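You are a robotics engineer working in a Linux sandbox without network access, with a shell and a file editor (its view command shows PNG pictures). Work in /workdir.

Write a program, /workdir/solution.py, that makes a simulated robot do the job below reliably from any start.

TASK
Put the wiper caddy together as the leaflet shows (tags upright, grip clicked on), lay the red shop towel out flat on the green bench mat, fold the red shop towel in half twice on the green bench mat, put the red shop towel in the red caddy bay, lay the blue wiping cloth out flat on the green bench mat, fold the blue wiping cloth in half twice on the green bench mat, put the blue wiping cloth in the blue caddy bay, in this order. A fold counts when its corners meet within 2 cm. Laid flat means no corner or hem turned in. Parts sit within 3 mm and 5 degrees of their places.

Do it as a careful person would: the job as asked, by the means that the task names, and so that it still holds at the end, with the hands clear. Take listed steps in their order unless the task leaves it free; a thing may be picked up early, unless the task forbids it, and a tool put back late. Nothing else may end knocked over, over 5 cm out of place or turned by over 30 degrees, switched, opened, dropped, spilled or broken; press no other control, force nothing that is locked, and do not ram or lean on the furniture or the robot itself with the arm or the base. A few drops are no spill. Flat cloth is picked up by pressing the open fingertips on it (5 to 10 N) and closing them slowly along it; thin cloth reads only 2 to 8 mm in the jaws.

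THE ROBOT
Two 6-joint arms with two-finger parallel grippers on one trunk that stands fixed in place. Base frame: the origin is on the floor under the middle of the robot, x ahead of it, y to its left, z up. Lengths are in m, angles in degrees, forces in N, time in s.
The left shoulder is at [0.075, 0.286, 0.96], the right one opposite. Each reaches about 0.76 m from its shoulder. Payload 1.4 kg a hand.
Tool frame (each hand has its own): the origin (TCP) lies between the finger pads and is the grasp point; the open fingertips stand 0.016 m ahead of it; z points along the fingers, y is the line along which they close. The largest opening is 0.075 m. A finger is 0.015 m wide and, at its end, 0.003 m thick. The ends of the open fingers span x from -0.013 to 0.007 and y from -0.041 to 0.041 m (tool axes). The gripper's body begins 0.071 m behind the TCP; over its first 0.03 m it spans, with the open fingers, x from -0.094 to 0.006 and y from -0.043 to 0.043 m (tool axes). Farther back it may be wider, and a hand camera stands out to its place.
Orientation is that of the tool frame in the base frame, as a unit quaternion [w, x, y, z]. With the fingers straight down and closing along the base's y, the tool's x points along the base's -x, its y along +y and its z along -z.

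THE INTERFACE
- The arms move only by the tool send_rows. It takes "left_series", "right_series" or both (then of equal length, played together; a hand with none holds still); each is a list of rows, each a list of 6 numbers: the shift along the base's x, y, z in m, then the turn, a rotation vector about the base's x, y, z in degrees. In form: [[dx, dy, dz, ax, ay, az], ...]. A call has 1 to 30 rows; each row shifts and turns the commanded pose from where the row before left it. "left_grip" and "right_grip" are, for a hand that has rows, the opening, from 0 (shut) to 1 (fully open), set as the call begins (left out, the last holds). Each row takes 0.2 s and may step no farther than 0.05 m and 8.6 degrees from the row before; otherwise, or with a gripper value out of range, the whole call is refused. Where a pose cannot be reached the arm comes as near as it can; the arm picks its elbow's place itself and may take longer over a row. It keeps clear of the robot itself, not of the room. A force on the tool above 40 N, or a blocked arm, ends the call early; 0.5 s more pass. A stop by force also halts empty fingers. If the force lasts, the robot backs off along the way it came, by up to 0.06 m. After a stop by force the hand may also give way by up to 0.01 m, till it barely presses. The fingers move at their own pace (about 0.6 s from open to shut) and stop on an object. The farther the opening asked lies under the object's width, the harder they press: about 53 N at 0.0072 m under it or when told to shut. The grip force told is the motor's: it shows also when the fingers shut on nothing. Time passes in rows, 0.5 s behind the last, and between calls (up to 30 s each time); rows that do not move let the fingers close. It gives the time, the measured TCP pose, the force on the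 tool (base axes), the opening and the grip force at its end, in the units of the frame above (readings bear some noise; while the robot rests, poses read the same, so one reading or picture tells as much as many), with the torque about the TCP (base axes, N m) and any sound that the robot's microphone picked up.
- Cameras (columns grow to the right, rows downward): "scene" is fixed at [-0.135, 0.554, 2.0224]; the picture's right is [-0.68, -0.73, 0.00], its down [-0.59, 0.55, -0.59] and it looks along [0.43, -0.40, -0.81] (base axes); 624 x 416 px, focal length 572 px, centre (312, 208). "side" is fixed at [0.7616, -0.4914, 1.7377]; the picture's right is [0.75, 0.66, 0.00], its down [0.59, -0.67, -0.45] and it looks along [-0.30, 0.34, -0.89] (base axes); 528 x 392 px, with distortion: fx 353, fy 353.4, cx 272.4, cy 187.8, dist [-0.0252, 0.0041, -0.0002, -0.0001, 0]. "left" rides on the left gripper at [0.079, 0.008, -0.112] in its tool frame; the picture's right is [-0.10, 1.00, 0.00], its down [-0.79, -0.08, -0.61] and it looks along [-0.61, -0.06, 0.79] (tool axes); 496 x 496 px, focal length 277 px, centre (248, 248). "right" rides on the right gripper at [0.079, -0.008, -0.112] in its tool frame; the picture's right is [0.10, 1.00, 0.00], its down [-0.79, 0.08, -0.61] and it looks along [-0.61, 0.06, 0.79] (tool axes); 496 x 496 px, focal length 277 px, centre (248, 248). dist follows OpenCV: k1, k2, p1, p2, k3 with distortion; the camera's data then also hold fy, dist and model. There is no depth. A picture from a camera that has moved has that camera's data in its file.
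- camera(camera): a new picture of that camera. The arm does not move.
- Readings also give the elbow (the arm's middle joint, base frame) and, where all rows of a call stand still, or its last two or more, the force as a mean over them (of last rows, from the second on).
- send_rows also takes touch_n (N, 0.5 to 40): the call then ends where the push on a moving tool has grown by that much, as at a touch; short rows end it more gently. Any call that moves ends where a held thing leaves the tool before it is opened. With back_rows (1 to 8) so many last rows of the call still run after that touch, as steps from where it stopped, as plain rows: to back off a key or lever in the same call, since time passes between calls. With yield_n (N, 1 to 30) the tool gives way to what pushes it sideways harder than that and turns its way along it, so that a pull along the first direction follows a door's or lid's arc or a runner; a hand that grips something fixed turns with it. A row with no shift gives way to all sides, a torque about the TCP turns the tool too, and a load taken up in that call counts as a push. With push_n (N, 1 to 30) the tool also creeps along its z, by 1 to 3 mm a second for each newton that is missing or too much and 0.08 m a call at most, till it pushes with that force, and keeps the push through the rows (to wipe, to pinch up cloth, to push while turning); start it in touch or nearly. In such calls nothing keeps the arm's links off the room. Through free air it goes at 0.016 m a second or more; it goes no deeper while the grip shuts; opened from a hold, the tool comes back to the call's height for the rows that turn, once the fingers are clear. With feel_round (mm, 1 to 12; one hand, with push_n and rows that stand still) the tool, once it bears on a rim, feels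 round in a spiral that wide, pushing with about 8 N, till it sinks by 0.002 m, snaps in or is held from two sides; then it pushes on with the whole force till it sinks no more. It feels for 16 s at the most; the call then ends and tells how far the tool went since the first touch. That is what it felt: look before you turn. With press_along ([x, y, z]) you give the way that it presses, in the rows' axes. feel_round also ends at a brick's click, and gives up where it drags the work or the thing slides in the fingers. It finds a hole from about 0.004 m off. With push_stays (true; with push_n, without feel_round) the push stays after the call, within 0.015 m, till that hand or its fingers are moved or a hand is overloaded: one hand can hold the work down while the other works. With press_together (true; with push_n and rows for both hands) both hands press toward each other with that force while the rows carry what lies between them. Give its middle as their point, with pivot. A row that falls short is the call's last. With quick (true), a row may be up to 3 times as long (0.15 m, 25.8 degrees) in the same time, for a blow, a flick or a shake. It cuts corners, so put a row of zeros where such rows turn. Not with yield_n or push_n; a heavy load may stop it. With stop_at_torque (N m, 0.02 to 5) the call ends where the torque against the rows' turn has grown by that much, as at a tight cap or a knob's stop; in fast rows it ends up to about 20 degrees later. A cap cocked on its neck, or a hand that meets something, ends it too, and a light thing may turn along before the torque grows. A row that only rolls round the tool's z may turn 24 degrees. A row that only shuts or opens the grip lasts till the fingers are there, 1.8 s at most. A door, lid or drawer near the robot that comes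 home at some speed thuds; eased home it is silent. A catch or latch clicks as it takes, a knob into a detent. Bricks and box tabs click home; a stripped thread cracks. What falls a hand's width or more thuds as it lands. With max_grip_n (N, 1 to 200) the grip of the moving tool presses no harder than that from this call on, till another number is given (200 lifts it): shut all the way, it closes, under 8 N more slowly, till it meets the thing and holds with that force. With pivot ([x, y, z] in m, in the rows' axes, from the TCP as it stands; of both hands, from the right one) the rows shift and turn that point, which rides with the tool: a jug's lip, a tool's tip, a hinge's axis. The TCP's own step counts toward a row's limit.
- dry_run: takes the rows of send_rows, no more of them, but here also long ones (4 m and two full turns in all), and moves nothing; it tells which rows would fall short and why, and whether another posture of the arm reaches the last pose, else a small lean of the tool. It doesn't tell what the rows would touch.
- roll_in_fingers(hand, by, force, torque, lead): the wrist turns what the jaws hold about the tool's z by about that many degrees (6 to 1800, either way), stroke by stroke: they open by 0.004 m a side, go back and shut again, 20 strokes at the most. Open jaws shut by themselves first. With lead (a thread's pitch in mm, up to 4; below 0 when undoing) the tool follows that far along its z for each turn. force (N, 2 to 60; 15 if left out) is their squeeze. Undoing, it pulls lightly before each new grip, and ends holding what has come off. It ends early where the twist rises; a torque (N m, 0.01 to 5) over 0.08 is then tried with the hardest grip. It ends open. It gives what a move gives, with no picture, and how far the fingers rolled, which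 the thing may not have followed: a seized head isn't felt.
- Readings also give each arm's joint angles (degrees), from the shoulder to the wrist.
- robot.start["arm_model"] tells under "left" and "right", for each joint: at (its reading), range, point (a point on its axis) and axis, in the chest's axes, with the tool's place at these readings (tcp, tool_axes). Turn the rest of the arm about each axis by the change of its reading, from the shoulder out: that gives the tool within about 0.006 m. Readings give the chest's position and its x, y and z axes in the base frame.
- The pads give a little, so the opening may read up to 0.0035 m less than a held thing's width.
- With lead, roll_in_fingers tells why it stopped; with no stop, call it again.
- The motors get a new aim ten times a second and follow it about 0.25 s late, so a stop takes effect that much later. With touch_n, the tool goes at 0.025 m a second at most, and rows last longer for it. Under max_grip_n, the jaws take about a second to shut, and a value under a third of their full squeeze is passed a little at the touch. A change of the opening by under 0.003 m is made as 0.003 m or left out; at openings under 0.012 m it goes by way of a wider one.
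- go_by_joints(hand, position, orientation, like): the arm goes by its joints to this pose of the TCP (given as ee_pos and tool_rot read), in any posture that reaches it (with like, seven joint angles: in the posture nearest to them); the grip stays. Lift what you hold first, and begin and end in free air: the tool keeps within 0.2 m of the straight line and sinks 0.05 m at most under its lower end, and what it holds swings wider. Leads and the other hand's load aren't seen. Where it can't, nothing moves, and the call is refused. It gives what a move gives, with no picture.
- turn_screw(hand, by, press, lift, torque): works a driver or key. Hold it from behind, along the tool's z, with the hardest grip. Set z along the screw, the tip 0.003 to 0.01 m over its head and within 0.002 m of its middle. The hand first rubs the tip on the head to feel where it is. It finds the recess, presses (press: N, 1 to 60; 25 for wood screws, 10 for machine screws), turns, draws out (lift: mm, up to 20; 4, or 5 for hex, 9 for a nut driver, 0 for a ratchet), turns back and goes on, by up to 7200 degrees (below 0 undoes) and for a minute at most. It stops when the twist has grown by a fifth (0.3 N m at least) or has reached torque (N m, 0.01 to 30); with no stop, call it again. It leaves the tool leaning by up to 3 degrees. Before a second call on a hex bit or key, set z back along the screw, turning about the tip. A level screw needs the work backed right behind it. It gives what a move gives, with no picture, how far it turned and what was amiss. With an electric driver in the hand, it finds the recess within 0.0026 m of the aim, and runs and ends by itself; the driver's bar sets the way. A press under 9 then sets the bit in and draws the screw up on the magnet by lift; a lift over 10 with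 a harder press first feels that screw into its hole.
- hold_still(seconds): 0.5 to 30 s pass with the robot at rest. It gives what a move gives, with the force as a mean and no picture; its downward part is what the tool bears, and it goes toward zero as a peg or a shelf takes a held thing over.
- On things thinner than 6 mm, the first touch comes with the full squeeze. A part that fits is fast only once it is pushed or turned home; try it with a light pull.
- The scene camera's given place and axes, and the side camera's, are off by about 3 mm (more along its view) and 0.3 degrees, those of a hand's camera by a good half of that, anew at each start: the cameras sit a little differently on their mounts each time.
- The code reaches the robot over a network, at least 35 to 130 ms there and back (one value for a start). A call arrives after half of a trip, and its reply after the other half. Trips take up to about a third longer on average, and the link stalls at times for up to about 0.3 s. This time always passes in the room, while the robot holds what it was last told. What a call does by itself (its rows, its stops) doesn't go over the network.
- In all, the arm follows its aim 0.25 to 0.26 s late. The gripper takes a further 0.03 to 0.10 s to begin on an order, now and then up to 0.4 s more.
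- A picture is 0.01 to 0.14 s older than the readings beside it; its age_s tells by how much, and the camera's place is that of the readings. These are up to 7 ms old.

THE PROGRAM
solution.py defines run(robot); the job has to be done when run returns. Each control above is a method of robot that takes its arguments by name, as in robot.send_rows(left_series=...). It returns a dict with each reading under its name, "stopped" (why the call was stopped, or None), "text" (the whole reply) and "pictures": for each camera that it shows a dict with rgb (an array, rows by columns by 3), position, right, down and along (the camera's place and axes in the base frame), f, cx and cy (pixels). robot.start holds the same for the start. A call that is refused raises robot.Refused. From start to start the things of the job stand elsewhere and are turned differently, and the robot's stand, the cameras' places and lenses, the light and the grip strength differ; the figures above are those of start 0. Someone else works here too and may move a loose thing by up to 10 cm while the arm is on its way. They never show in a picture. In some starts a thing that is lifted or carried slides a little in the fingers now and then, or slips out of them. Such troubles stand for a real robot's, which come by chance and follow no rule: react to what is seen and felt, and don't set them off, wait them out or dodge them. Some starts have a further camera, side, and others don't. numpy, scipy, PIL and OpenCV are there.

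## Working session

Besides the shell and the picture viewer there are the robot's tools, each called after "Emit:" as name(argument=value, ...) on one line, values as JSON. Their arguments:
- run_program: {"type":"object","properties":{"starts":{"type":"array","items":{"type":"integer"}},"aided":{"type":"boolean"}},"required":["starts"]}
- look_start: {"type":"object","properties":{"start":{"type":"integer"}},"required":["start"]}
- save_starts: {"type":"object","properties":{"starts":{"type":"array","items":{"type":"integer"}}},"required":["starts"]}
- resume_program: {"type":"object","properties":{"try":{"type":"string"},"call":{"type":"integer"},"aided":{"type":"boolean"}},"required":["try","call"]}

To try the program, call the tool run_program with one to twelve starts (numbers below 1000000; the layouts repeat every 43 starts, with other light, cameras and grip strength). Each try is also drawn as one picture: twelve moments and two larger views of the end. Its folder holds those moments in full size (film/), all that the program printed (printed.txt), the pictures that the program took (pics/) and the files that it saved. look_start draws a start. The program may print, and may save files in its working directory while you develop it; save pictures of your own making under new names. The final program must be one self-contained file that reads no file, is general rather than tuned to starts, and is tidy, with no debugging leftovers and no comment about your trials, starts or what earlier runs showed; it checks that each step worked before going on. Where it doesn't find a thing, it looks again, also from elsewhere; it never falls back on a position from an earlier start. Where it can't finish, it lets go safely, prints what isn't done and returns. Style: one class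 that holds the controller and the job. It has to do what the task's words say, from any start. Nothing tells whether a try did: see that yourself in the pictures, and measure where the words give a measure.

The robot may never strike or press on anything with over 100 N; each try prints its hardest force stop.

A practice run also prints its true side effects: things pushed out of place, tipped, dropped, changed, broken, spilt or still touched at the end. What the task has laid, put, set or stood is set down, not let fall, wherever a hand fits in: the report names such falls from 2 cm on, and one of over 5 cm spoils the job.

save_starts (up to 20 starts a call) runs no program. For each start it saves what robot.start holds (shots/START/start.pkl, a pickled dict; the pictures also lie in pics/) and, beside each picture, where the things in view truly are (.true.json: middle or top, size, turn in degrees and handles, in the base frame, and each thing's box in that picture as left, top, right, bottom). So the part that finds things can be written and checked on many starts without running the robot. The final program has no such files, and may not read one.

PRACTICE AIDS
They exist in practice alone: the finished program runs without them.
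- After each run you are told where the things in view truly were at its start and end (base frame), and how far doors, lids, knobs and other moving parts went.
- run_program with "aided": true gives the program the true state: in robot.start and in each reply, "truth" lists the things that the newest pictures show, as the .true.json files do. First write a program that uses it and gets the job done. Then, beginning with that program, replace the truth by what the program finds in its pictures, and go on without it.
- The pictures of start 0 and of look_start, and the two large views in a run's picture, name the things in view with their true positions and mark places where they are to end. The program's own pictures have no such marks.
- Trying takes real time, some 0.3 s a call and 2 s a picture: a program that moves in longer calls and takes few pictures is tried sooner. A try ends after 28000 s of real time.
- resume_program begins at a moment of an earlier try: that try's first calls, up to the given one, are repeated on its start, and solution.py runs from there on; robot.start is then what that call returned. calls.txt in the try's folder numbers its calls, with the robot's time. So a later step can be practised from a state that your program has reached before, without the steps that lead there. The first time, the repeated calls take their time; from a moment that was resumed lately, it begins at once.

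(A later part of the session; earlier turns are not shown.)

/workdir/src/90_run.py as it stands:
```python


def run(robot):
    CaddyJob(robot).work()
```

```bash
cd /workdir; cat src/40_cloth.py src/50_fold.py src/60_job.py src/90_run.py | head -c 29000
```

```text
    # ------------------------------------------------------------ finding and pinching cloth

    def survey(self, colour):
        """The shape of a cloth on the mat, from both hands' cameras."""
        self.move({hand: self.within_reach(hand, (np.array([-0.13, 0.13 * SIDE[hand], 0.33]),
                                                  hand_rotation(-20 * SIDE[hand])), 4.0) for hand in HANDS},
                  openings=dict.fromkeys(HANDS, 0.0))
        views = [self.look(hand) for hand in HANDS]
        if views[1]['caddy moved']:
            self.find_caddy()
        return self.whole_cloth(colour, views)

    def whole_cloth(self, colour, views):
        """The cloth's shape, with further looks at whatever part of it the views miss; None if it is nowhere
        to be seen but on its bay's floor, which has its colour."""
        places = [(-0.08, 0.33), (0.17, 0.33), (0.0, 0.0), self.caddy[0][:2], (0.05, 0.45), (0.2, 0.1)]
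        alike = [box_corners(bay_floor(self.caddy, colour), np.r_[2 * PATCH_HALF, 0]),
                 box_corners(self.seat_of(colour + ' tag'), PART_SIZE[colour + ' tag'])]
        for place in places + [None]:
            cloth = cloth_shape(colour, [{**view, colour: view[colour] > covered(view, alike)} for view in views])
            if place is None or cloth and len(cloth['unseen']) < 4:
                return cloth
            if cloth:
                place = 0.7 * cloth['unseen'][len(cloth['unseen']) // 2] + 0.3 * cloth['middle']
            hand = 'left' if place[1] > -0.02 else 'right'
            self.move({hand: self.view_pose(hand, at_height(place, 0), 0.4), OTHER[hand]: self.park_pose(OTHER[hand])})
            views.append(self.look(hand))

    @staticmethod
    def on_cloth(point, rotation):
        """The pose at which the fingertips' lowest edge lies on flat cloth at a point."""
        height = CLOTH_TOP + max(-0.007 * rotation[2, 0], 0.013 * rotation[2, 0])
        return at_height(point, height) - FINGERTIP * rotation[:, 2], rotation

    def over_cloth(self, hand, point, height, yaw, lean, tilt=np.zeros(3)):
        """A pose with the fingertips at a height over flat cloth, leaning less where the trunk is in the way."""
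        for lean in np.arange(lean, -31, -5):
            pose = shifted(self.on_cloth(point, tipped(tilt) @ hand_rotation(yaw, lean)), height * Z)
            pose = self.within_reach(hand, pose, 2.0, FINGERTIP)
            if self.trunk_gap(hand, pose) > 0.027:
                break
        return pose

    def stances(self, hand, choices, opening):
        """For choices of (cost, yaw, points): the ways to set both fingertips level on the cloth
        at those points, as (cost, poses, the arm's balls at each), cheapest first."""
        found = []
        for (cost, yaw, points), lean in itertools.product(choices, range(-30, 51, 10)):
            poses = [self.on_cloth(point, hand_rotation(yaw, lean)) for point in points]
            if arm_joints(hand, compose(self.bench, poses[0]))[1] > -0.2:
                room = min(self.room(hand, pose) for pose in poses)
                if room > 3:
                    found.append((cost + (lean / 22) ** 2 + max(0, 12 - room) / 10, poses))
        clear = ((cost, poses, [self.balls(hand, pose) for pose in poses])
                 for cost, poses in sorted(found, key=lambda stance: stance[0])
                 if all(self.trunk_gap(hand, pose) > 0.035 and self.gap_to_things(hand, pose, opening) > 0.008 for pose in poses))
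        return list(itertools.islice(clear, 45))

    def pinch_stances(self, hand, cloth, target, width, yaw=None):
        """The stances for pinching near a target, with the ridge along yaw if that is given."""
        ahead = self.bearing(hand, at_height(target, 0))
        first = ahead if yaw is None else ahead + wrap(yaw - ahead, 180)
        choices = []
        for off in range(-165, 181, 15):
            spot = pinch_spot(cloth, target, first + off, width)
            cost = length(spot - target) / 0.012 + abs(off) / 120 + (0 if yaw is None else abs(wrap(off, 180)) / 14)
            choices.append((cost, first + off, [spot]))
        return self.stances(hand, choices, width)

    @staticmethod
    def best_stance(stances, gap=0.03):
        """Of each hand's stances the cheapest that keep the arms apart: their poses (None if there are none) and cost."""
        for chosen in sorted(itertools.product(*stances.values()), key=lambda chosen: sum(stance[0] for stance in chosen)):
            if len(chosen) == 1 or min(map(ball_gap, chosen[0][2], chosen[1][2])) > gap:
                return {hand: stance[1] for hand, stance in zip(stances, chosen)}, sum(stance[0] for stance in chosen)
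        return None, np.inf

    def stroke(self, paths, opening, force):
        """Press the fingertips on the cloth at the first of each hand's poses, and slide it through the others."""
        say('STROKE', opening, {h: self.wrist_state(h, p[0]).round().tolist() for h, p in paths.items()})
        self.plan({hand: path[0] for hand, path in paths.items()})
        ways = {hand: unit(path[-1][0] - path[0][0]) for hand, path in paths.items()}
        if not self.hover({hand: shifted(path[0], -0.015 * ways[hand]) for hand, path in paths.items()}, opening):
            return False
        trail = {hand: self.trail(hand) for hand in paths}
        self.press({hand: path[0] for hand, path in paths.items()}, force)
        say('STROKE on', [((self.pose(h)[0] - paths[h][0][0]) * 1000).round() for h in paths])
        self.move({hand: [shifted(self.pushing(hand, pose, force * (0.9 * ways[hand] - Z)), trail[hand]) for pose in path[1:]]
                   for hand, path in paths.items()}, speed=0.06)
        lack = {hand: np.clip((path[-1][0] - self.pose(hand)[0]) @ ways[hand], 0, 0.015) for hand, path in paths.items()}
        if max(lack.values()) > 0.003:
            self.move({hand: shifted(self.aim(hand), lack[hand] * ways[hand]) for hand in paths}, speed=0.05)
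        say('STROKE off', [((self.pose(h)[0] - paths[h][-1][0]) * 1000).round() for h in paths])
        self.lift_off(paths)
        return True

    def lift_off(self, hands):
        self.move({hand: [shifted(self.pose(hand), rise * Z) for rise in (0.012, 0.06)] for hand in hands}, speed=0.12)

    def hover(self, poses, opening):
        """Bring the hands to just above poses on the bench."""
        height = max(0.1, min(self.pose(hand)[0][2] for hand in poses) - 0.18)
        return self.move({hand: [shifted(pose, height * Z), shifted(pose, 0.014 * Z)] for hand, pose in poses.items()},
                         openings=dict.fromkeys(poses, opening), max_grip_n=200)

    def holds_cloth(self, hands):
        return all(0.0008 < self.opening(hand) < 0.025 for hand in hands)

    def press(self, poses, force):
        """Set the fingertips down at the poses and press on the bench."""
        trail = {hand: self.aim(hand)[0] - self.pose(hand)[0] for hand in poses}
        return self.move({hand: [shifted(pose, trail[hand]), shifted(self.pushing(hand, pose, -force * Z), trail[hand])]
                          for hand, pose in poses.items()}, speed=0.035)

    def pinch(self, poses, middle, width=PINCH_WIDTH):
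        """Press the open fingertips on the cloth and close them, after a miss again nearer its middle;
        tells whether every hand has caught it."""
        poses, empty = dict(poses), list(poses)
        if not self.hover(poses, width):
            return False
        for attempt in range(3):
            self.press({hand: poses[hand] for hand in empty}, PINCH_FORCE)
            self.set_fingers(dict.fromkeys(empty, 0.0))
            empty = [hand for hand in poses if not self.holds_cloth([hand])]
            if not empty or attempt == 2:
                break
            self.move({hand: shifted(poses[hand], 0.02 * Z) for hand in empty}, openings=dict.fromkeys(empty, 0.015))
            for hand in empty:
                poses[hand] = shifted(poses[hand], 0.006 * unit(at_height(middle - poses[hand][0][:2], 0)))
            self.move({hand: [shifted(poses[hand], rise * Z) for rise in (0.03, 0.014)] for hand in empty},
                      openings=dict.fromkeys(empty, width + 0.004 * attempt))
        self.move({hand: shifted(pose, 0.03 * Z) for hand, pose in poses.items()}, speed=0.1, openings=dict.fromkeys(poses, 0.0))
        return self.holds_cloth(poses)

    def let_go(self, hands, width=0.03):
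        self.set_fingers(dict.fromkeys(hands, width))
        self.shift(hands, 0.08 * Z)

    def put_down(self, hands):
        """Give up a grip: lower whatever cloth the hands hold, and let go of it."""
        self.move({hand: shifted(self.pose(hand), (0.012 - self.tips(hand)[2]) * Z) for hand in hands}, speed=0.08)
        self.let_go(hands)
        return False

    # ------------------------------------------------------------ spreading a cloth

    def draw_out(self, cloth):
        """Lift a heap by a jutting corner and trail it across the mat; gives the places where it was let go."""
        hand = 'left' if cloth['middle'][1] > 0.0 else 'right'
        choices = []
        for corner in cloth['corners']:
            for cost, poses, _ in self.pinch_stances(hand, cloth, corner['point'] + 0.02 * corner['inward'], 0.05)[:1]:
                merit = length(corner['point'] - cloth['middle']) + 0.06 * corner_merit(corner) - 0.012 * cost
                choices.append((merit + self.random.normal(0, 0.005), poses))
        choices = choices or self.pinch_stances(hand, cloth, cloth['middle'], 0.05)[:1]
        if not choices:
            raise RuntimeError(f"the {cloth['colour']} cloth is out of reach")
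        return self.trail_over_mat(hand, max(choices, key=lambda choice: choice[0])[1][0], cloth['middle'])

    def trail_over_mat(self, hand, pose, middle):
        """Pinch a cloth with one hand and trail it across the mat; gives the places where it was let go."""
        self.park(OTHER[hand])
        self.plan({hand: pose})
        if self.pinch({hand: pose}, middle, 0.05):
            side = SIDE[hand]
            route = [at_height(0.6 * middle + 0.4 * pose[0][:2], 0.4), (0, -0.13 * side, 0.41),
                     (0, 0.12 * side, 0.06), (0, 0.01 + 0.15 * side, 0.026)]
            self.move({hand: [self.reach_down(hand, point) for point in route]})
        self.let_go([hand], 0.05)
        return [self.tips(hand)[:2]]

    def plan_lay(self, cloth, handled):
        """Both hands' poses for pinching the ends of a hem, one not handled just now if possible,
        and the way along x (1 or -1) that this hem faces; the poses are None if there is no such pair."""
        hems = [(merit * 0.45 ** sum(any(length(end['point'] - place) < 0.07 for place in handled) for end in ends), *ends)
                for merit, *ends in likely_hems(cloth)]
        best, plan = 0, (None, 0)
        swing = 100 if cloth['area'] < 0.045 or hem_faults(cloth)[2][1::2].min() > 0.015 else 55
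        for merit, a, b in sorted(hems, key=lambda hem: -hem[0])[:5]:
            along = unit(b['point'] - a['point'])
            inward = np.array([-along[1], along[0]])
            ends = [end['point'] + 0.018 * end['inward'] + (PINCH_WIDTH / 2 + OVERHANG - 0.013) * inward for end in (a, b)]
            for left, right in (ends, ends[::-1]):
                if merit > best and abs(wrap(heading(left - right) - 90)) < swing:
                    poses, cost = self.best_stance({
                        'left': self.pinch_stances('left', cloth, left, PINCH_WIDTH, heading(right - left)),
                        'right': self.pinch_stances('right', cloth, right, PINCH_WIDTH, heading(left - right))})
                    if merit / (1 + 0.1 * cost) > best:
                        best = merit / (1 + 0.1 * cost)
                        plan = {hand: path[0] for hand, path in poses.items()}, np.sign(cross(inward, right - left))
        return plan

    def lay_out(self, cloth, grips, way):
        """Lift the cloth by the ends of a hem, pull that taut and trail the cloth onto the mat. The hands then
        draw back, so that the hem comes to lie outward. Gives the places where the cloth was let go."""
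        self.plan(grips)
        if not self.pinch(grips, cloth['middle']):
            self.put_down(HANDS)
            return [pose[0][:2] for pose in grips.values()]
        line = self.tips('left') - self.tips('right')
        swing = wrap(90 - heading(line))
        yaws = {hand: np.clip(self.wrist_state(hand, grips[hand])[3] + swing + 28 * SIDE[hand], -85, 85) - 28 * SIDE[hand]
                for hand in HANDS}
        leans = {'left': 16 * (yaws['left'] < -60), 'right': 6 * (yaws['right'] > 60)}
        landing = np.array([np.clip(self.bench[0][0] + way * 0.16, 0.245, 0.58) - self.bench[0][0],
                            max(0, length(line) - 0.24) / 2, 0])
        ahead, hanging, width = way * X, CLOTH_SIDE - PINCH_WIDTH - OVERHANG, min(length(line), 0.3)
        trail = dict.fromkeys(HANDS, 0)

        def step(back, height, tilt=0):
            return {hand: shifted(self.over_cloth(hand, landing - back * ahead + SIDE[hand] * width / 2 * Y, height,
                                                  yaws[hand], leans[hand], tilt * ahead), trail[hand]) for hand in HANDS}

        self.follow([{hand: shifted(self.aim(hand), 0.08 * Z) for hand in HANDS}, step(0.22, hanging + 0.07)])
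        trail = {hand: self.trail(hand) * [1, 0, 1] for hand in HANDS}
        for _ in range(5):
            width += 0.025
            self.follow([step(0.22, hanging + 0.07)], speed=0.1)
            reached = length(self.tips('left') - self.tips('right'))
            if width - reached > 0.015 or width > 0.3:
                break
        width = reached + 0.012
        say('PINCH width', round(reached, 3), [self.opening(hand) for hand in HANDS], way, yaws)
        laid = self.follow([step(0.24, hanging + 0.015), step(0.195, hanging - 0.02), step(0.025, 0.035, -15), step(0, 0.018, -15),
                            step(0.014, 0.008, -12), step(0.022, 0.005, -6), step(0.03, 0.004)], speed=0.16)
        if not laid:
            self.put_down(HANDS)
        elif reached > 0.215 and max(map(self.opening, HANDS)) < 0.0032:
            trail, width = dict.fromkeys(HANDS, 0), reached
            self.press(step(0.03, 0), 3)
            self.set_fingers(dict.fromkeys(HANDS, PINCH_WIDTH + 0.004))
            self.lift_off(HANDS)
        else:
            say('NOWIPE')
            self.let_go(HANDS)
        return [np.array([0.11 * way, 0.12 * side]) for side in (1, -1)]

    def stretch(self, cloth, way, drag=0.0):
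        """Slide the hem that faces this way along x outward, keeping it taut, until the cloth is drawn tight
        and then dragged so much farther; tells whether the hands could do that."""
        first, second, third, fourth = np.roll(hem_faults(cloth)[0], 2 - int(way), 0)
        sides = [second - first, third - second, fourth - third, first - fourth]
        turned = np.mean([wrap(heading(side), 90) for side in sides])
        outward, along = way * toward(turned / 2)[:2], way * toward(turned / 2 + 90)[:2]
        goal = way * np.clip(way * ((third + fourth) / 2 + (CLOTH_SIDE + drag) * outward),
                             [CLOTH_SIDE / 2 - 0.012, -0.016], [MAT_HALF - 0.006, 0.016]) - 0.006 * outward
        for opening in (0.064, 0.0):
            stances = {}
            for hand, tip, end in zip(HANDS[::-int(way)], (first, second), (-along, along)):
                inner = cloth['outline'][length(cloth['outline'] - tip + 0.085 * end).argmin()]
                start = tip + (0.007 + opening / 2) * unit(inner - tip) - 0.006 * outward
                finish = goal + (CLOTH_SIDE / 2 - 0.002 - opening / 2) * end
                points = [start, finish - 0.85 * ((finish - start) @ outward) * outward, finish]
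                square = wrap(heading(inner - tip) + 90, 180)
                stances[hand] = self.stances(hand, [(abs(off) / 120, square + off, points)
                                                    for off in ([0] if opening else range(-105, 106, 15))], opening)
            paths = self.best_stance(stances, 0.017)[0]
            if paths:
                return self.stroke(paths, opening, 5.0 if opening else 3.5)
        return False

    def pull_apart(self, cloth):
        """Slide the ends of the shorter side hem apart until it is tight; tells whether the hands could do that."""
        tips, _, short, _ = hem_faults(cloth)
        tips = tips[:2] if short[0] > short[2] else tips[2:]
        along = unit(tips[1] - tips[0])
        inside = 0.012 * np.array([-along[1], along[0]])
        middle = np.clip(tips.mean(0), [-0.015, -1], [0.015, 1])
        routes = [[tip + inside - 0.006 * end, middle + inside + (CLOTH_SIDE / 2 - 0.004) * end]
                  for tip, end in zip(tips, (-along, along))]
        paths = min((self.best_stance({hand: self.stances(hand, [(abs(yaw) / 150, yaw, route) for yaw in range(-120, 121, 20)], 0.0)
                                       for hand, route in zip(hands, routes)}, 0.017)
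                     for hands in (HANDS, HANDS[::-1])), key=lambda choice: choice[1])[0]
        return paths is not None and self.stroke(paths, 0.0, 3.5)

    def smooth(self, cloth, way, strokes):
        """The next stroke for a cloth that was laid down by the hem that faces this way; tells whether one was made."""
        short = hem_faults(cloth)[2]
        if strokes == 0:
            say('ACT S', int(-way), 4)
            return self.stretch(cloth, -way, 0.012)
        if strokes < 3 and short[::2].max() > 0.01 and self.random.random() < 0.7:
            say('ACT S', 0, 9)
            return self.pull_apart(cloth)
        return strokes == 1 and (say('ACT S', int(way), 4) or self.stretch(cloth, way))

    def spread(self, cloth):
        """Lay a cloth out flat on the mat; gives it as it then lies."""
        colour, handled, way, strokes = cloth['colour'], [], 0, 0
        for _ in range(SPREAD_STEPS):
            if lies_flat(cloth):
                return cloth
            tips, blunt, short, dent = hem_faults(cloth)
            whole = cloth['area'] > 0.042 and blunt.max() < 0.018 and abs(short[1::2]).max() < 0.03
            if abs(cloth['middle']).max() > MAT_HALF:
                handled, way = self.draw_out(cloth), 0
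            elif whole and way and self.smooth(cloth, way, strokes):
                strokes += 1
            else:
                grips, way = self.plan_lay(cloth, handled)
                say('ACT lay', int(way))
                handled, strokes = self.lay_out(cloth, grips, way) if grips else self.draw_out(cloth), 0
            cloth = self.survey(colour) or self.fetch_back(colour)
        raise RuntimeError(f'the {colour} cloth does not come to lie flat')

    # ------------------------------------------------------------ folding and stowing

    def fold_once(self, cloth):
        """Lift the flat cloth by the middle of its left and right hems, and trail it onto the mat away from the robot."""
        corners = cloth_corners(cloth)
        ends = {'left': corners[:2].mean(0) - [0.002, 0], 'right': corners[2:].mean(0) - [0.002, 0]}
        inward = {hand: unit(ends[OTHER[hand]] - ends[hand]) for hand in HANDS}
        grips = self.best_stance({hand: self.stances(hand, [(0, heading(inward[hand]), [ends[hand] + 0.017 * inward[hand]])], PINCH_WIDTH)
                                  for hand in HANDS})[0]
        if grips is None:
            return False
        self.plan({hand: path[0] for hand, path in grips.items()})
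        if not self.pinch({hand: path[0] for hand, path in grips.items()}, cloth['middle']):
            return self.put_down(HANDS)
        width = length(self.tips('left') - self.tips('right'))
        hanging, spine = (CLOTH_SIDE - PINCH_WIDTH) / 2, np.clip(0.455 - self.bench[0][0], -0.02, 0.12)
        trail = dict.fromkeys(HANDS, 0)

        def step(along, height, tilt=0, stretch=0.012):
            return {hand: shifted(self.over_cloth(hand, (spine + along, 0.015 + SIDE[hand] * (width + stretch) / 2), height,
                                                  -90 * SIDE[hand], 11 + 7 * SIDE[hand], tilt * X), trail[hand]) for hand in HANDS}

        self.follow([{hand: shifted(self.aim(hand), 0.11 * Z) for hand in HANDS}, step(-hanging - 0.045, hanging + 0.02)], speed=0.12)
        self.shot('up1')
        trail = {hand: self.trail(hand) * [1, 0, 1] for hand in HANDS}
        self.follow([step(-hanging - 0.04, hanging + 0.006), step(0.01 - hanging, hanging - 0.015),
                     step(-0.03, 0.03, 35), step(0, 0.006, 35)], speed=0.1)
        held = self.holds_cloth(HANDS)
        self.follow([step(0, 0.009, 35, 0)], openings=dict.fromkeys(HANDS, 0.016), rest=1)
        self.follow([step(0.02, 0.025, 35, 0), step(0.02, 0.1, 18, 0)], speed=0.1)
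        return held

    def take_hems(self, colour, hem, ahead):
        """Pinch both hems of the strip with the right hand; gives the place, or None if that failed. Fingertips move
        only the layer that they stand on. So they push the upper hem back, raise a ridge in the lower one,
        draw the upper hem over that ridge again, and pinch the two together."""
        def at(inside, height=0.0):
            return self.over_cloth('right', hem + inside * ahead, height, heading(ahead), self.hemlean)

        def place():
            return (self.pose('right')[0] - at(0)[0]) @ np.c_[ahead, Z]

        def touch(inside, width):
            self.move({'right': [at(place()[0], 0.02), at(inside - 0.006, 0.02), at(inside, 0.012)]}, speed=0.1, openings={'right': width})
            trail = self.trail('right')
            self.press({'right': at(inside)}, 2.5)
            return trail

        def slide(goal, trail):
            way = np.sign(goal - place()[0])
            self.move({'right': shifted(self.pushing('right', at(goal), 2 * (0.6 * way * ahead - Z)), trail)}, speed=0.05)
            for _ in range(2):
                if (goal - place()[0]) * way > 0.003:
                    self.shift(['right'], (goal - place()[0]) * ahead, speed=0.05)
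            say('PINCH push', round((goal - place()[0]) * 1000, 1))

        def nip(trail, height):
            inside = place()[0]
            self.move({'right': shifted(self.pushing('right', at(inside), -PINCH_FORCE * Z), trail)}, speed=0.05)
            self.set_fingers({'right': 0.0})
            self.move({'right': at(inside, height)}, speed=0.08, openings={'right': 0.0})
            return inside

        self.hover({'right': at(HEM_HOLD)}, self.w1)
        lower, upper = hem_edges(self.picture('right'), colour, hem, ahead)
        overshoot = 0.0
        for _ in range(9):
            aim = (lower + HEM_HOLD if upper - lower > HEM_STEP else upper + 0.016) - overshoot
            trail = touch(aim, self.w1)
            inside, rise = place()
            overshoot = (overshoot + inside - aim) / 2
            lower, upper = hem_edges(self.picture('right'), colour, hem + np.clip(rise, -0.003, 0.002) * Z, ahead)
            say('PINCH probe', *(np.round(np.array([inside - lower, upper - lower, lower, rise, overshoot, aim]) * 1000, 1)))
            if lower > 0.025:
                break
            if upper - lower <= HEM_STEP and inside > upper + 0.008:
                slide(inside + HEM_STEP + 0.009 - (upper - lower), trail)
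            elif lower + 0.005 < inside < upper - 0.002:
                inside = nip(trail, 0.008)
                say('PINCH inner', self.opening('right'))
                if self.opening('right') < FOUR_LAYERS:
                    self.set_fingers({'right': self.w2}); self.shot('open', ['right'])
                    trail = touch(upper + 0.008, self.w2); self.shot('on', ['right'])
                    slide(lower + self.back, trail); self.shot('back', ['right'])
                    inside = nip(trail, 0.008)
                self.move({'right': at(inside, 0.025)}, speed=0.08)
                view = self.picture('right')
                below = hem + (lower + 0.004) * ahead + np.linspace(-0.01, 0.01, 9)[:, None] * np.cross(Z, ahead)
                say('PINCHH', self.opening('right'), sample(view[colour], project(view, below))); self.corners('hem')
                if self.opening('right') >= FOUR_LAYERS and sample(view[colour], project(view, below)).mean() < 0.3:
                    return hem + inside * ahead
                break
        self.put_down(['right'])
        return None

    def fold_again(self, cloth):
        """Lift the strip by the middle of its hems and of its spine, and trail it onto the mat toward the right."""
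        corners = np.c_[cloth_corners(cloth), np.full(4, CLOTH_TOP)]
        left = unit(corners[0] + corners[1] - corners[2] - corners[3])
        ahead, yaw = np.cross(left, Z), heading(left) - 90
        stances = self.stances('left', [(0, yaw, [corners[::3].mean(0) - 0.028 * ahead])], PINCH_WIDTH)
        if not stances:
            return False
        far = stances[0][1][0]
        self.park('left')
        hem = self.take_hems(cloth['colour'], corners[1:3].mean(0), ahead)
        if hem is None:
            return False
        turns = sorted(itertools.product(range(0, 61, 5), range(0, 46, 5), range(-30, 31, 15)),
                       key=lambda choice: np.hypot(choice[0], choice[1] - 20) + 0.7 * abs(choice[2]))
        aside = (shifted(self.on_cloth(hem, tipped(-tilt * left) @ hand_rotation(yaw + skew, lean)), 0.005 * Z)
                 for tilt, lean, skew in turns)
        aside = next((pose for pose in aside if self.room('right', pose) > 2 and self.arm_gap({'right': pose, 'left': far}) > 0.014
                      and self.trunk_gap('right', pose) > 0.025 and self.gap_to_things('right', pose, 0) > 0.008), None)
        if aside is None:
            say('PINCH no room')
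            return self.put_down(['right'])
        self.move({'right': [shifted(self.aim('right'), -0.01 * Z), aside],
                   'left': [shifted(far, 0.03 * ahead + 0.15 * left + 0.15 * Z), shifted(far, 0.015 * ahead + 0.05 * left + 0.03 * Z)]},
                  openings={'left': PINCH_WIDTH + 0.002})
        self.move({'left': shifted(far, 0.016 * Z)}, speed=0.1)
        for attempt in range(3):
            self.press({'left': far}, PINCH_FORCE + 1)
            self.set_fingers({'left': 0.0})
            if self.holds_cloth(['left']):
                break
            self.move({'left': shifted(far, 0.02 * Z)}, speed=0.1)
            self.move({'left': shifted(far, 0.016 * Z)}, openings={'left': PINCH_WIDTH + 0.008}, rest=1)
        say('PINCHS', self.opening('left'), self.wrist_state('right', aside).round(), self.wrist_state('left', far).round(), self.wrist_state('left', self.pose('left')).round()); self.shot('spine', ['left'])
        if not self.holds_cloth(HANDS):
            return self.put_down(HANDS)
        width, middle = length(self.tips('right') - self.tips('left')), (self.tips('right') + self.tips('left')) / 2
        hanging, end = (CLOTH_SIDE - PINCH_WIDTH) / 2, 0.02

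        def step(along, height, tilt, stretch=self.taut):
            return {'right': self.over_cloth('right', (middle[0] - (width + stretch) / 2, end - along), height, 0, 20, -tilt * Y),
                    'left': self.over_cloth('left', (middle[0] + (width + stretch) / 2, end - along), height, 0, 2, (45 - tilt) * Y)}

        held = self.follow([step(end - middle[1], 0.03, 30), step(end - middle[1], 0.11, 30), step(-hanging - 0.05, hanging + 0.02, 30)],
                           speed=0.1, openings=dict.fromkeys(HANDS, 0.0))
        self.shot('up2', ['right'])
        if not (held and self.follow([step(-hanging - 0.045, hanging + 0.006, 30), step(0.015 - hanging, hanging - 0.02, 35),
                                      step(-0.03, 0.03, 55), step(0, 0.008, 55)], speed=0.1)):
            return self.put_down(HANDS)
        say('PINCH down', [self.wrist_state(h, self.pose(h)).round() for h in HANDS], self.arm_gap({}), self.gap_to_things('right', self.pose('right'), 0.02))
        held = self.holds_cloth(HANDS)
        self.follow([step(0, 0.011, 55, 0)], openings=dict.fromkeys(HANDS, 0.02), rest=1)
        self.follow([step(0.025, 0.025, 55, 0), step(0.025, 0.1, 40, 0)], speed=0.1)
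        return held

    def scoop(self, cloth):
        """Slide a finger of the right hand under the spine of the folded cloth and grip all its layers."""
        corners = np.c_[cloth_corners(cloth), np.full(4, MAT_TOP)]
        left = unit(corners[0] + corners[1] - corners[2] - corners[3])
        spine = corners[2:].mean(0) - SCOOP_ASIDE * np.cross(left, Z)

        def blade(inside, height, tilt, opening=0.05):
            rotation = tipped(-tilt * left) @ hand_rotation(heading(left) - 90)
            return spine + inside * left + height * Z + rotation @ [0, opening / 2 + 0.003, -FINGERTIP - 0.002], rotation

        tilt = next((tilt for tilt in range(66, 44, -3) if self.room('right', blade(-0.007, 0, tilt)) > 2
                
```

```bash
cd /workdir; cat src/40_cloth.py src/50_fold.py src/60_job.py src/90_run.py | tail -c +28990; cat dev/devtail.py dev/m.py dev/guard.py
```

```text
                and self.gap_to_things('right', blade(-0.007, 0, tilt), 0.05) > 0.004), None)
        if tilt is None:
            return False
        self.park('left')
        self.move({'right': [blade(-0.007, 0.09, tilt), blade(-0.007, 0.008, tilt)]}, openings={'right': 0.05}, max_grip_n=200)
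        trail = self.trail('right')
        self.move({'right': shifted(blade(-0.007, -0.003, tilt), trail)}, speed=0.03)
        off = self.pose('right')[0] - blade(-0.007, 0, tilt)[0]
        say('PINCH scoop', tilt, trail, off); self.shot('scoop', ['right'])
        trail[2] += off[2]
        self.move({'right': [shifted(blade(inside, height, tilt), trail) for inside, height in ((-0.004, 0.0015), (self.deep, 0.003))]}, speed=0.06)
        self.shot('in', ['right'])
        self.move({'right': shifted(blade(self.deep, 0.014, tilt - 8), trail)}, speed=0.06)
        self.move({'right': shifted(blade(self.deep + 0.002, 0.026, tilt - 16, 0.0), trail)}, speed=0.05, openings={'right': 0.0}, rest=1)
        say('PINCHE', self.opening('right')); self.shot('shut', ['right'])
        return self.holds_cloth(['right']) or self.put_down(['right'])

    def stow(self, cloth):
        """Carry the folded cloth by its spine, and trail it over the wall into its bay."""
        def step(y, height, tilt):
            point = carried(self.caddy, [BAY_X[cloth['colour']] - SCOOP_ASIDE, y, 0])
            return {'right': self.over_cloth('right', point, height, heading(self.caddy[1][:, 0]), 6, -tilt * self.caddy[1][:, 1])}

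        if not self.scoop(cloth):
            return False
        self.empty_bays = [bay for bay in self.empty_bays if bay != cloth['colour']]
        held = self.follow([step(0.28, 0.07, 40), step(0.19, 0.13, 35), step(0.11, 0.14, 35)], speed=0.12)
        self.shot('over', ['right', 'scene'])
        held = held and self.follow([step(0.06, 0.115, 40), step(0.015, 0.075, 40)], speed=0.08)
        self.shot('rim', ['right', 'scene'])
        held = held and self.follow([step(-0.015, 0.04, 38), step(-0.04, 0.022, 33)], speed=0.06) and self.holds_cloth(['right'])
        self.shot('down', ['right', 'scene'])
        self.set_fingers({'right': 0.017})
        self.move({'right': [shifted(self.aim('right'), rise * Z - 0.012 * self.caddy[1][:, 1]) for rise in (0.022, 0.14)]}, speed=0.1)
        return held

    def lies_in_bay(self, colour):
        """Whether the cloth is seen to lie folded within its bay."""
        floor = bay_floor(self.caddy, colour)
        self.move({'right': self.view_pose('right', floor[0], 0.36, heading(floor[1][:, 0]), 0)}, openings={'right': 0.0})
        view = self.look('right')
        tag = covered(view, [box_corners(self.seat_of(colour + ' tag'), PART_SIZE[colour + ' tag'])])
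        cloth = cloth_shape(colour, [{**view, colour: view[colour] > tag}])
        if cloth is None:
            return False
        outline = carried(inverse(floor), np.c_[cloth['outline'], np.zeros(len(cloth['outline']))])[:, :2]
        say('BAY', outline.min(0), outline.max(0), cloth['area']); self.corners('bay')
        return np.all(abs(outline) < [0.097, 0.105]) and np.ptp(outline[:, 0]) < 0.175 and 0.0175 < cloth['area'] < 0.028

    def fetch_back(self, colour):
        """Take a cloth out of its bay and onto the mat; gives it as it then lies."""
        for attempt in range(3):
            middle = bay_floor(self.caddy, colour)[0][:2] + 0.015 * attempt * Y[:2]
            for _, poses, _ in self.stances('right', [(0, yaw, [middle]) for yaw in range(-180, 180, 15)], 0.05)[:1]:
                self.trail_over_mat('right', poses[0], middle)
            cloth = self.survey(colour)
            if cloth:
                return cloth
        raise RuntimeError(f'the {colour} cloth is not to be found')

    def put_away(self, colour):
        """Lay a cloth flat, fold it twice and put it in its bay. A step that leaves the cloth as it was
        is tried once more; where one comes out wrong, the cloth is laid flat again."""
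        cloth, folds, tries, misses = self.whole_cloth(colour, []), 0, 0, 0
        while misses < FOLD_MISSES:
            if folds == 0:
                self.pics = False
                cloth = self.spread(cloth or self.fetch_back(colour))
                self.pics = True
            say('ACT', ('fold1', 'fold2', 'stow')[folds])
            done = (self.fold_once, self.fold_again, self.stow)[folds](cloth)
            if done and folds == 2 and self.lies_in_bay(colour):
                return
            cloth, slack = self.survey(colour), self.slack + 0.0007 * misses
            if done and folds < 2 and cloth and lies_folded(cloth, folds + 1, slack):
                folds, tries = folds + 1, 0
            elif tries == 0 and cloth and lies_folded(cloth, folds, slack):
                tries, misses = 1, misses + 1
            else:
                folds, tries, misses = 0, 0, misses + 1
        raise RuntimeError(f'the {colour} cloth does not come to lie folded in its bay')

    # ------------------------------------------------------------ the job

    def withdraw(self):
        """Set down whatever the hands still hold, and take them clear of the work."""
        for hand in HANDS:
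            if self.reading[hand + '_grip_force'] > 3 and self.opening(hand) > 0.001:
                self.fly({hand: self.reach_down(hand, [0, 0.08 * SIDE[hand], 0.1])}, CARRY_HEIGHT)
                self.shift([hand], -0.08 * Z, speed=0.05)
                self.let_go([hand], self.opening(hand) + 0.02)
        self.fly({hand: self.park_pose(hand) for hand in HANDS})

    def work(self):
        """Do the steps of the job in their order, and tell which of them are left undone."""
        steps = [('find the mat and the caddy', self.calibrate, ())]
        steps += [(f'fit the {name}', self.assemble, (name,)) for name in PART_SIZE]
        steps += [(f'lay flat, fold and stow the {colour} cloth', self.put_away, (colour,)) for colour in BAY_X]
        for number, (_, step, arguments) in enumerate(steps):
            try:
                step(*arguments)
            except Exception as trouble:
                print(f'Stopped: {trouble}. Not done:', '; '.join(words for words, _, _ in steps[number:]))
                break
        else:
            print('The caddy is put together and both cloths lie folded in their bays.')
        self.withdraw()


def run(robot):
    CaddyJob(robot).work()

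# ======================= development harness (not part of the final program)
import sys, pickle, time, os, traceback, builtins
sys.path.insert(0, '/workdir/dev')
from logbot import Log
np.set_printoptions(precision=4, suppress=True, linewidth=200)
cv2.setNumThreads(1)
def say(*a):
    with open('dev.txt', 'a') as f: builtins.print(*a, file=f)
class Dev(CaddyJob):
    def __init__(self, robot):
        self.robot = Log(robot); self.reading = robot.start
        if 'right' in robot.start['pictures'] and 'left' in robot.start['pictures']: super().__init__(self.robot)
        self.t0 = time.time(); os.makedirs('st', exist_ok=True)
    def state(self): return {k: v for k, v in self.__dict__.items() if k not in ('robot', 'reading', 't0', 'overview')}
    def mark(self, name=''):
        pickle.dump(self.state(), open('st/%04d.pkl' % self.robot.n, 'wb')); say('### MARK', name, 'call', self.robot.n, 'real %.0f' % (time.time() - self.t0), 'sim', self.reading.get('time'))
    def restore(self, run, call):
        self.__dict__.update(pickle.load(open('/workdir/runs/%s/st/%04d.pkl' % (run, call), 'rb'))); self.robot.n = call; self.overview = []; self.__dict__.setdefault('parts', {}); self.__dict__.setdefault('leaflet', (np.array([0.25,0,0.0]), turn(Y,30))); self.__dict__.setdefault('gains', {n: np.ones(3, np.float32) for n in ('left','right','scene','side')})
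    def send(self, paths, openings=None, **options):
        t = time.time(); goal = {h: p[-1] for h, p in paths.items()}; ok = super().send(paths, openings, **options); r = self.reading
        who = [f.name for f in traceback.extract_stack()[:-1] if f.name not in ('send', 'move', 'shift', 'set_fingers')][-1]
        say(self.robot.n, who, '%dr %.0fs t=%.0f' % (len(next(iter(paths.values()))), time.time() - t, r['time']), *['| %s %s e%s F%s op %.1f/%.0f' % (h[0], (self.pose(h)[0] * 1000).round(1).tolist(), ((self.read_pose(h)[0] - goal[h][0]) * 1000).round(1).tolist(), r[h + '_ft_force'], r[h + '_opening'] * 1000, r[h + '_grip_force']) for h in paths], options or '', '' if ok else 'STOP %s' % r['stopped'])
        extra = [l for l in r['text'].split('\n') if not l.startswith(('time', 'left_', 'right_', 'chest', 'left joints', 'right joints', 'stops so far'))]
        if extra: say('    >>', extra)
        return ok
    def picture(self, name):
        view = super().picture(name); view['n'] = self.robot.n; self.keep(view); return view
    def keep(self, view):
        with open('views.pkl', 'ab') as f: pickle.dump(dict({k: v for k, v in view.items() if not (isinstance(v, np.ndarray) and v.size > 1000)}, gain=self.gains[view['name']], bench=self.bench, caddy=self.caddy, truth=dict(self.robot.truth), hands={h: (self.pose(h), self.opening(h)) for h in HANDS}), f)
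    def look(self, hand):
        before = self.pose(hand); view = super().look(hand); self.keep(view)
        say(self.robot.n, 'look', hand, 'support', view['support'], 'innov', ((view['tool'][0] - before[0]) * 1000).round(1), np.degrees(to_rotvec(view['tool'][1] @ before[1].T)).round(2), '' if not self.caddy else 'caddy %s %.2f' % ((self.caddy[0][:2] * 1000).round(1), heading(self.caddy[1][:, 0])))
        return view
    def true(self, name, key='centre'):
        return np.array(self.robot.truth[name][key]) - np.array(self.robot.truth['green bench mat']['top']) + MAT_TOP * Z
    def report(self, name, held=None):
        self.picture('right')
        t = self.robot.truth; n = {'grip': 'carry grip'}.get(name, name); o = ''
        if 'wiper caddy' in t:
            c = t['wiper caddy']; R = turn(Z, c['yaw'] + 90); p = R.T @ (np.array(t[n]['centre']) - c['centre']) + [0, 0.004, 0.025 - PART_SIZE[name][2] / 2] - PART_SEAT[name][0]
            o = 'true %s yaw %.0f tilt %s caddy %s' % ((turn(Z, -PART_SEAT[name][1]) @ p * 1000).round(0), wrap(t[n].get('yaw', 0) - c['yaw'] - 90 - PART_SEAT[name][1], 180), t[n].get('tilt'), (self.true('wiper caddy')[:2] * 1000 - [40, -301]).round())
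        if held:
            b = compose(inverse(self.seat_of(name)), compose(self.pose('right'), held)); o += ' belief %s %s' % ((b[0] * 1000).round(1), np.degrees(to_rotvec(b[1])).round(1))
        say('REPORT', self.robot.n, name, o)
NAME = {'red': 'red shop towel', 'blue': 'blue wiping cloth'}
def _plan(self, P): pickle.dump((self.seen_n, P), open('plans.pkl', 'ab'))
def _shot(self, t, cams=('left',)):
    if not self.pics: return
    for h in cams: self.picture(h)
    self.corners(t)
def _corners(self, t):
    c = self.true(self.nm, 'own_corners'); say('HANG', t, (c*1000).round().astype(int).tolist(), np.sort(length(c[:, None] - c[None])[np.triu_indices(4, 1)] * 1000).round())
def _whole(self, colour, views):
    n0 = self.robot.n; cloth = CaddyJob.whole_cloth(self, colour, views); self.nm = NAME[colour]; self.seen_n = self.robot.n
    if cloth:
        cloth['ns'] = [v['n'] for v in views]; pickle.dump((self.robot.n, cloth), open('cloths.pkl', 'ab'))
        try: f = [np.round(x * 1000).astype(int).tolist() for x in (rectangle_faults(cloth, 0, 0) if cloth['area'] < 0.045 else hem_faults(cloth)[1:])]
        except Exception as e: f = repr(e)
        say('TOP', self.robot.n, colour, '%.4f' % cloth['area'], self.robot.truth.get(self.nm, {}).get('lies_open'), f, 't=%.0f' % self.reading['time'])
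        if self.nm in self.robot.truth: self.corners('top')
        self.mark('seen')
    return cloth
Dev.plan, Dev.shot, Dev.corners, Dev.whole_cloth = _plan, _shot, _corners, _whole
Dev.pics = False; Dev.seen_n = 0; Dev.random = np.random.default_rng(0); Dev.H = 0.014; Dev.sweep = 0.014; Dev.tilt = 7; Dev.fol = 0.028
Dev.deep = 0.017
Dev.wanted = 0.012; Dev.taut = 0.003; Dev.slack = 0.004; Dev.sweep = 0.045; Dev.spans = (0.075, 0.0); Dev.back = 0.055; Dev.empty_bays = ['red', 'blue']
def _truly(self, name):
    n = {'grip': 'carry grip'}.get(name, name); t = self.robot.truth.get(n)
    return t and 'true %s yaw %s tilt %s' % (self.true(n).round(3), t.get('yaw'), t.get('tilt'))
Dev.truly = _truly
Dev.hemlean = 20; Dev.w1 = 0.042; Dev.w2 = 0.036; Dev.back = 0.01
def run(robot):
    j=Dev(robot); j.calibrate(); col='blue'; j.nm=NAME[col]; j.pics=True; j.force=7; j.squeeze=200; j.held=[]; robot.k=3; robot.draw(); body(j,col)

_run = run
def run(robot):
    try: _run(robot)
    except Exception:
        say('CRASH', traceback.format_exc())
        if 'mock' in os.getcwd(): raise
```

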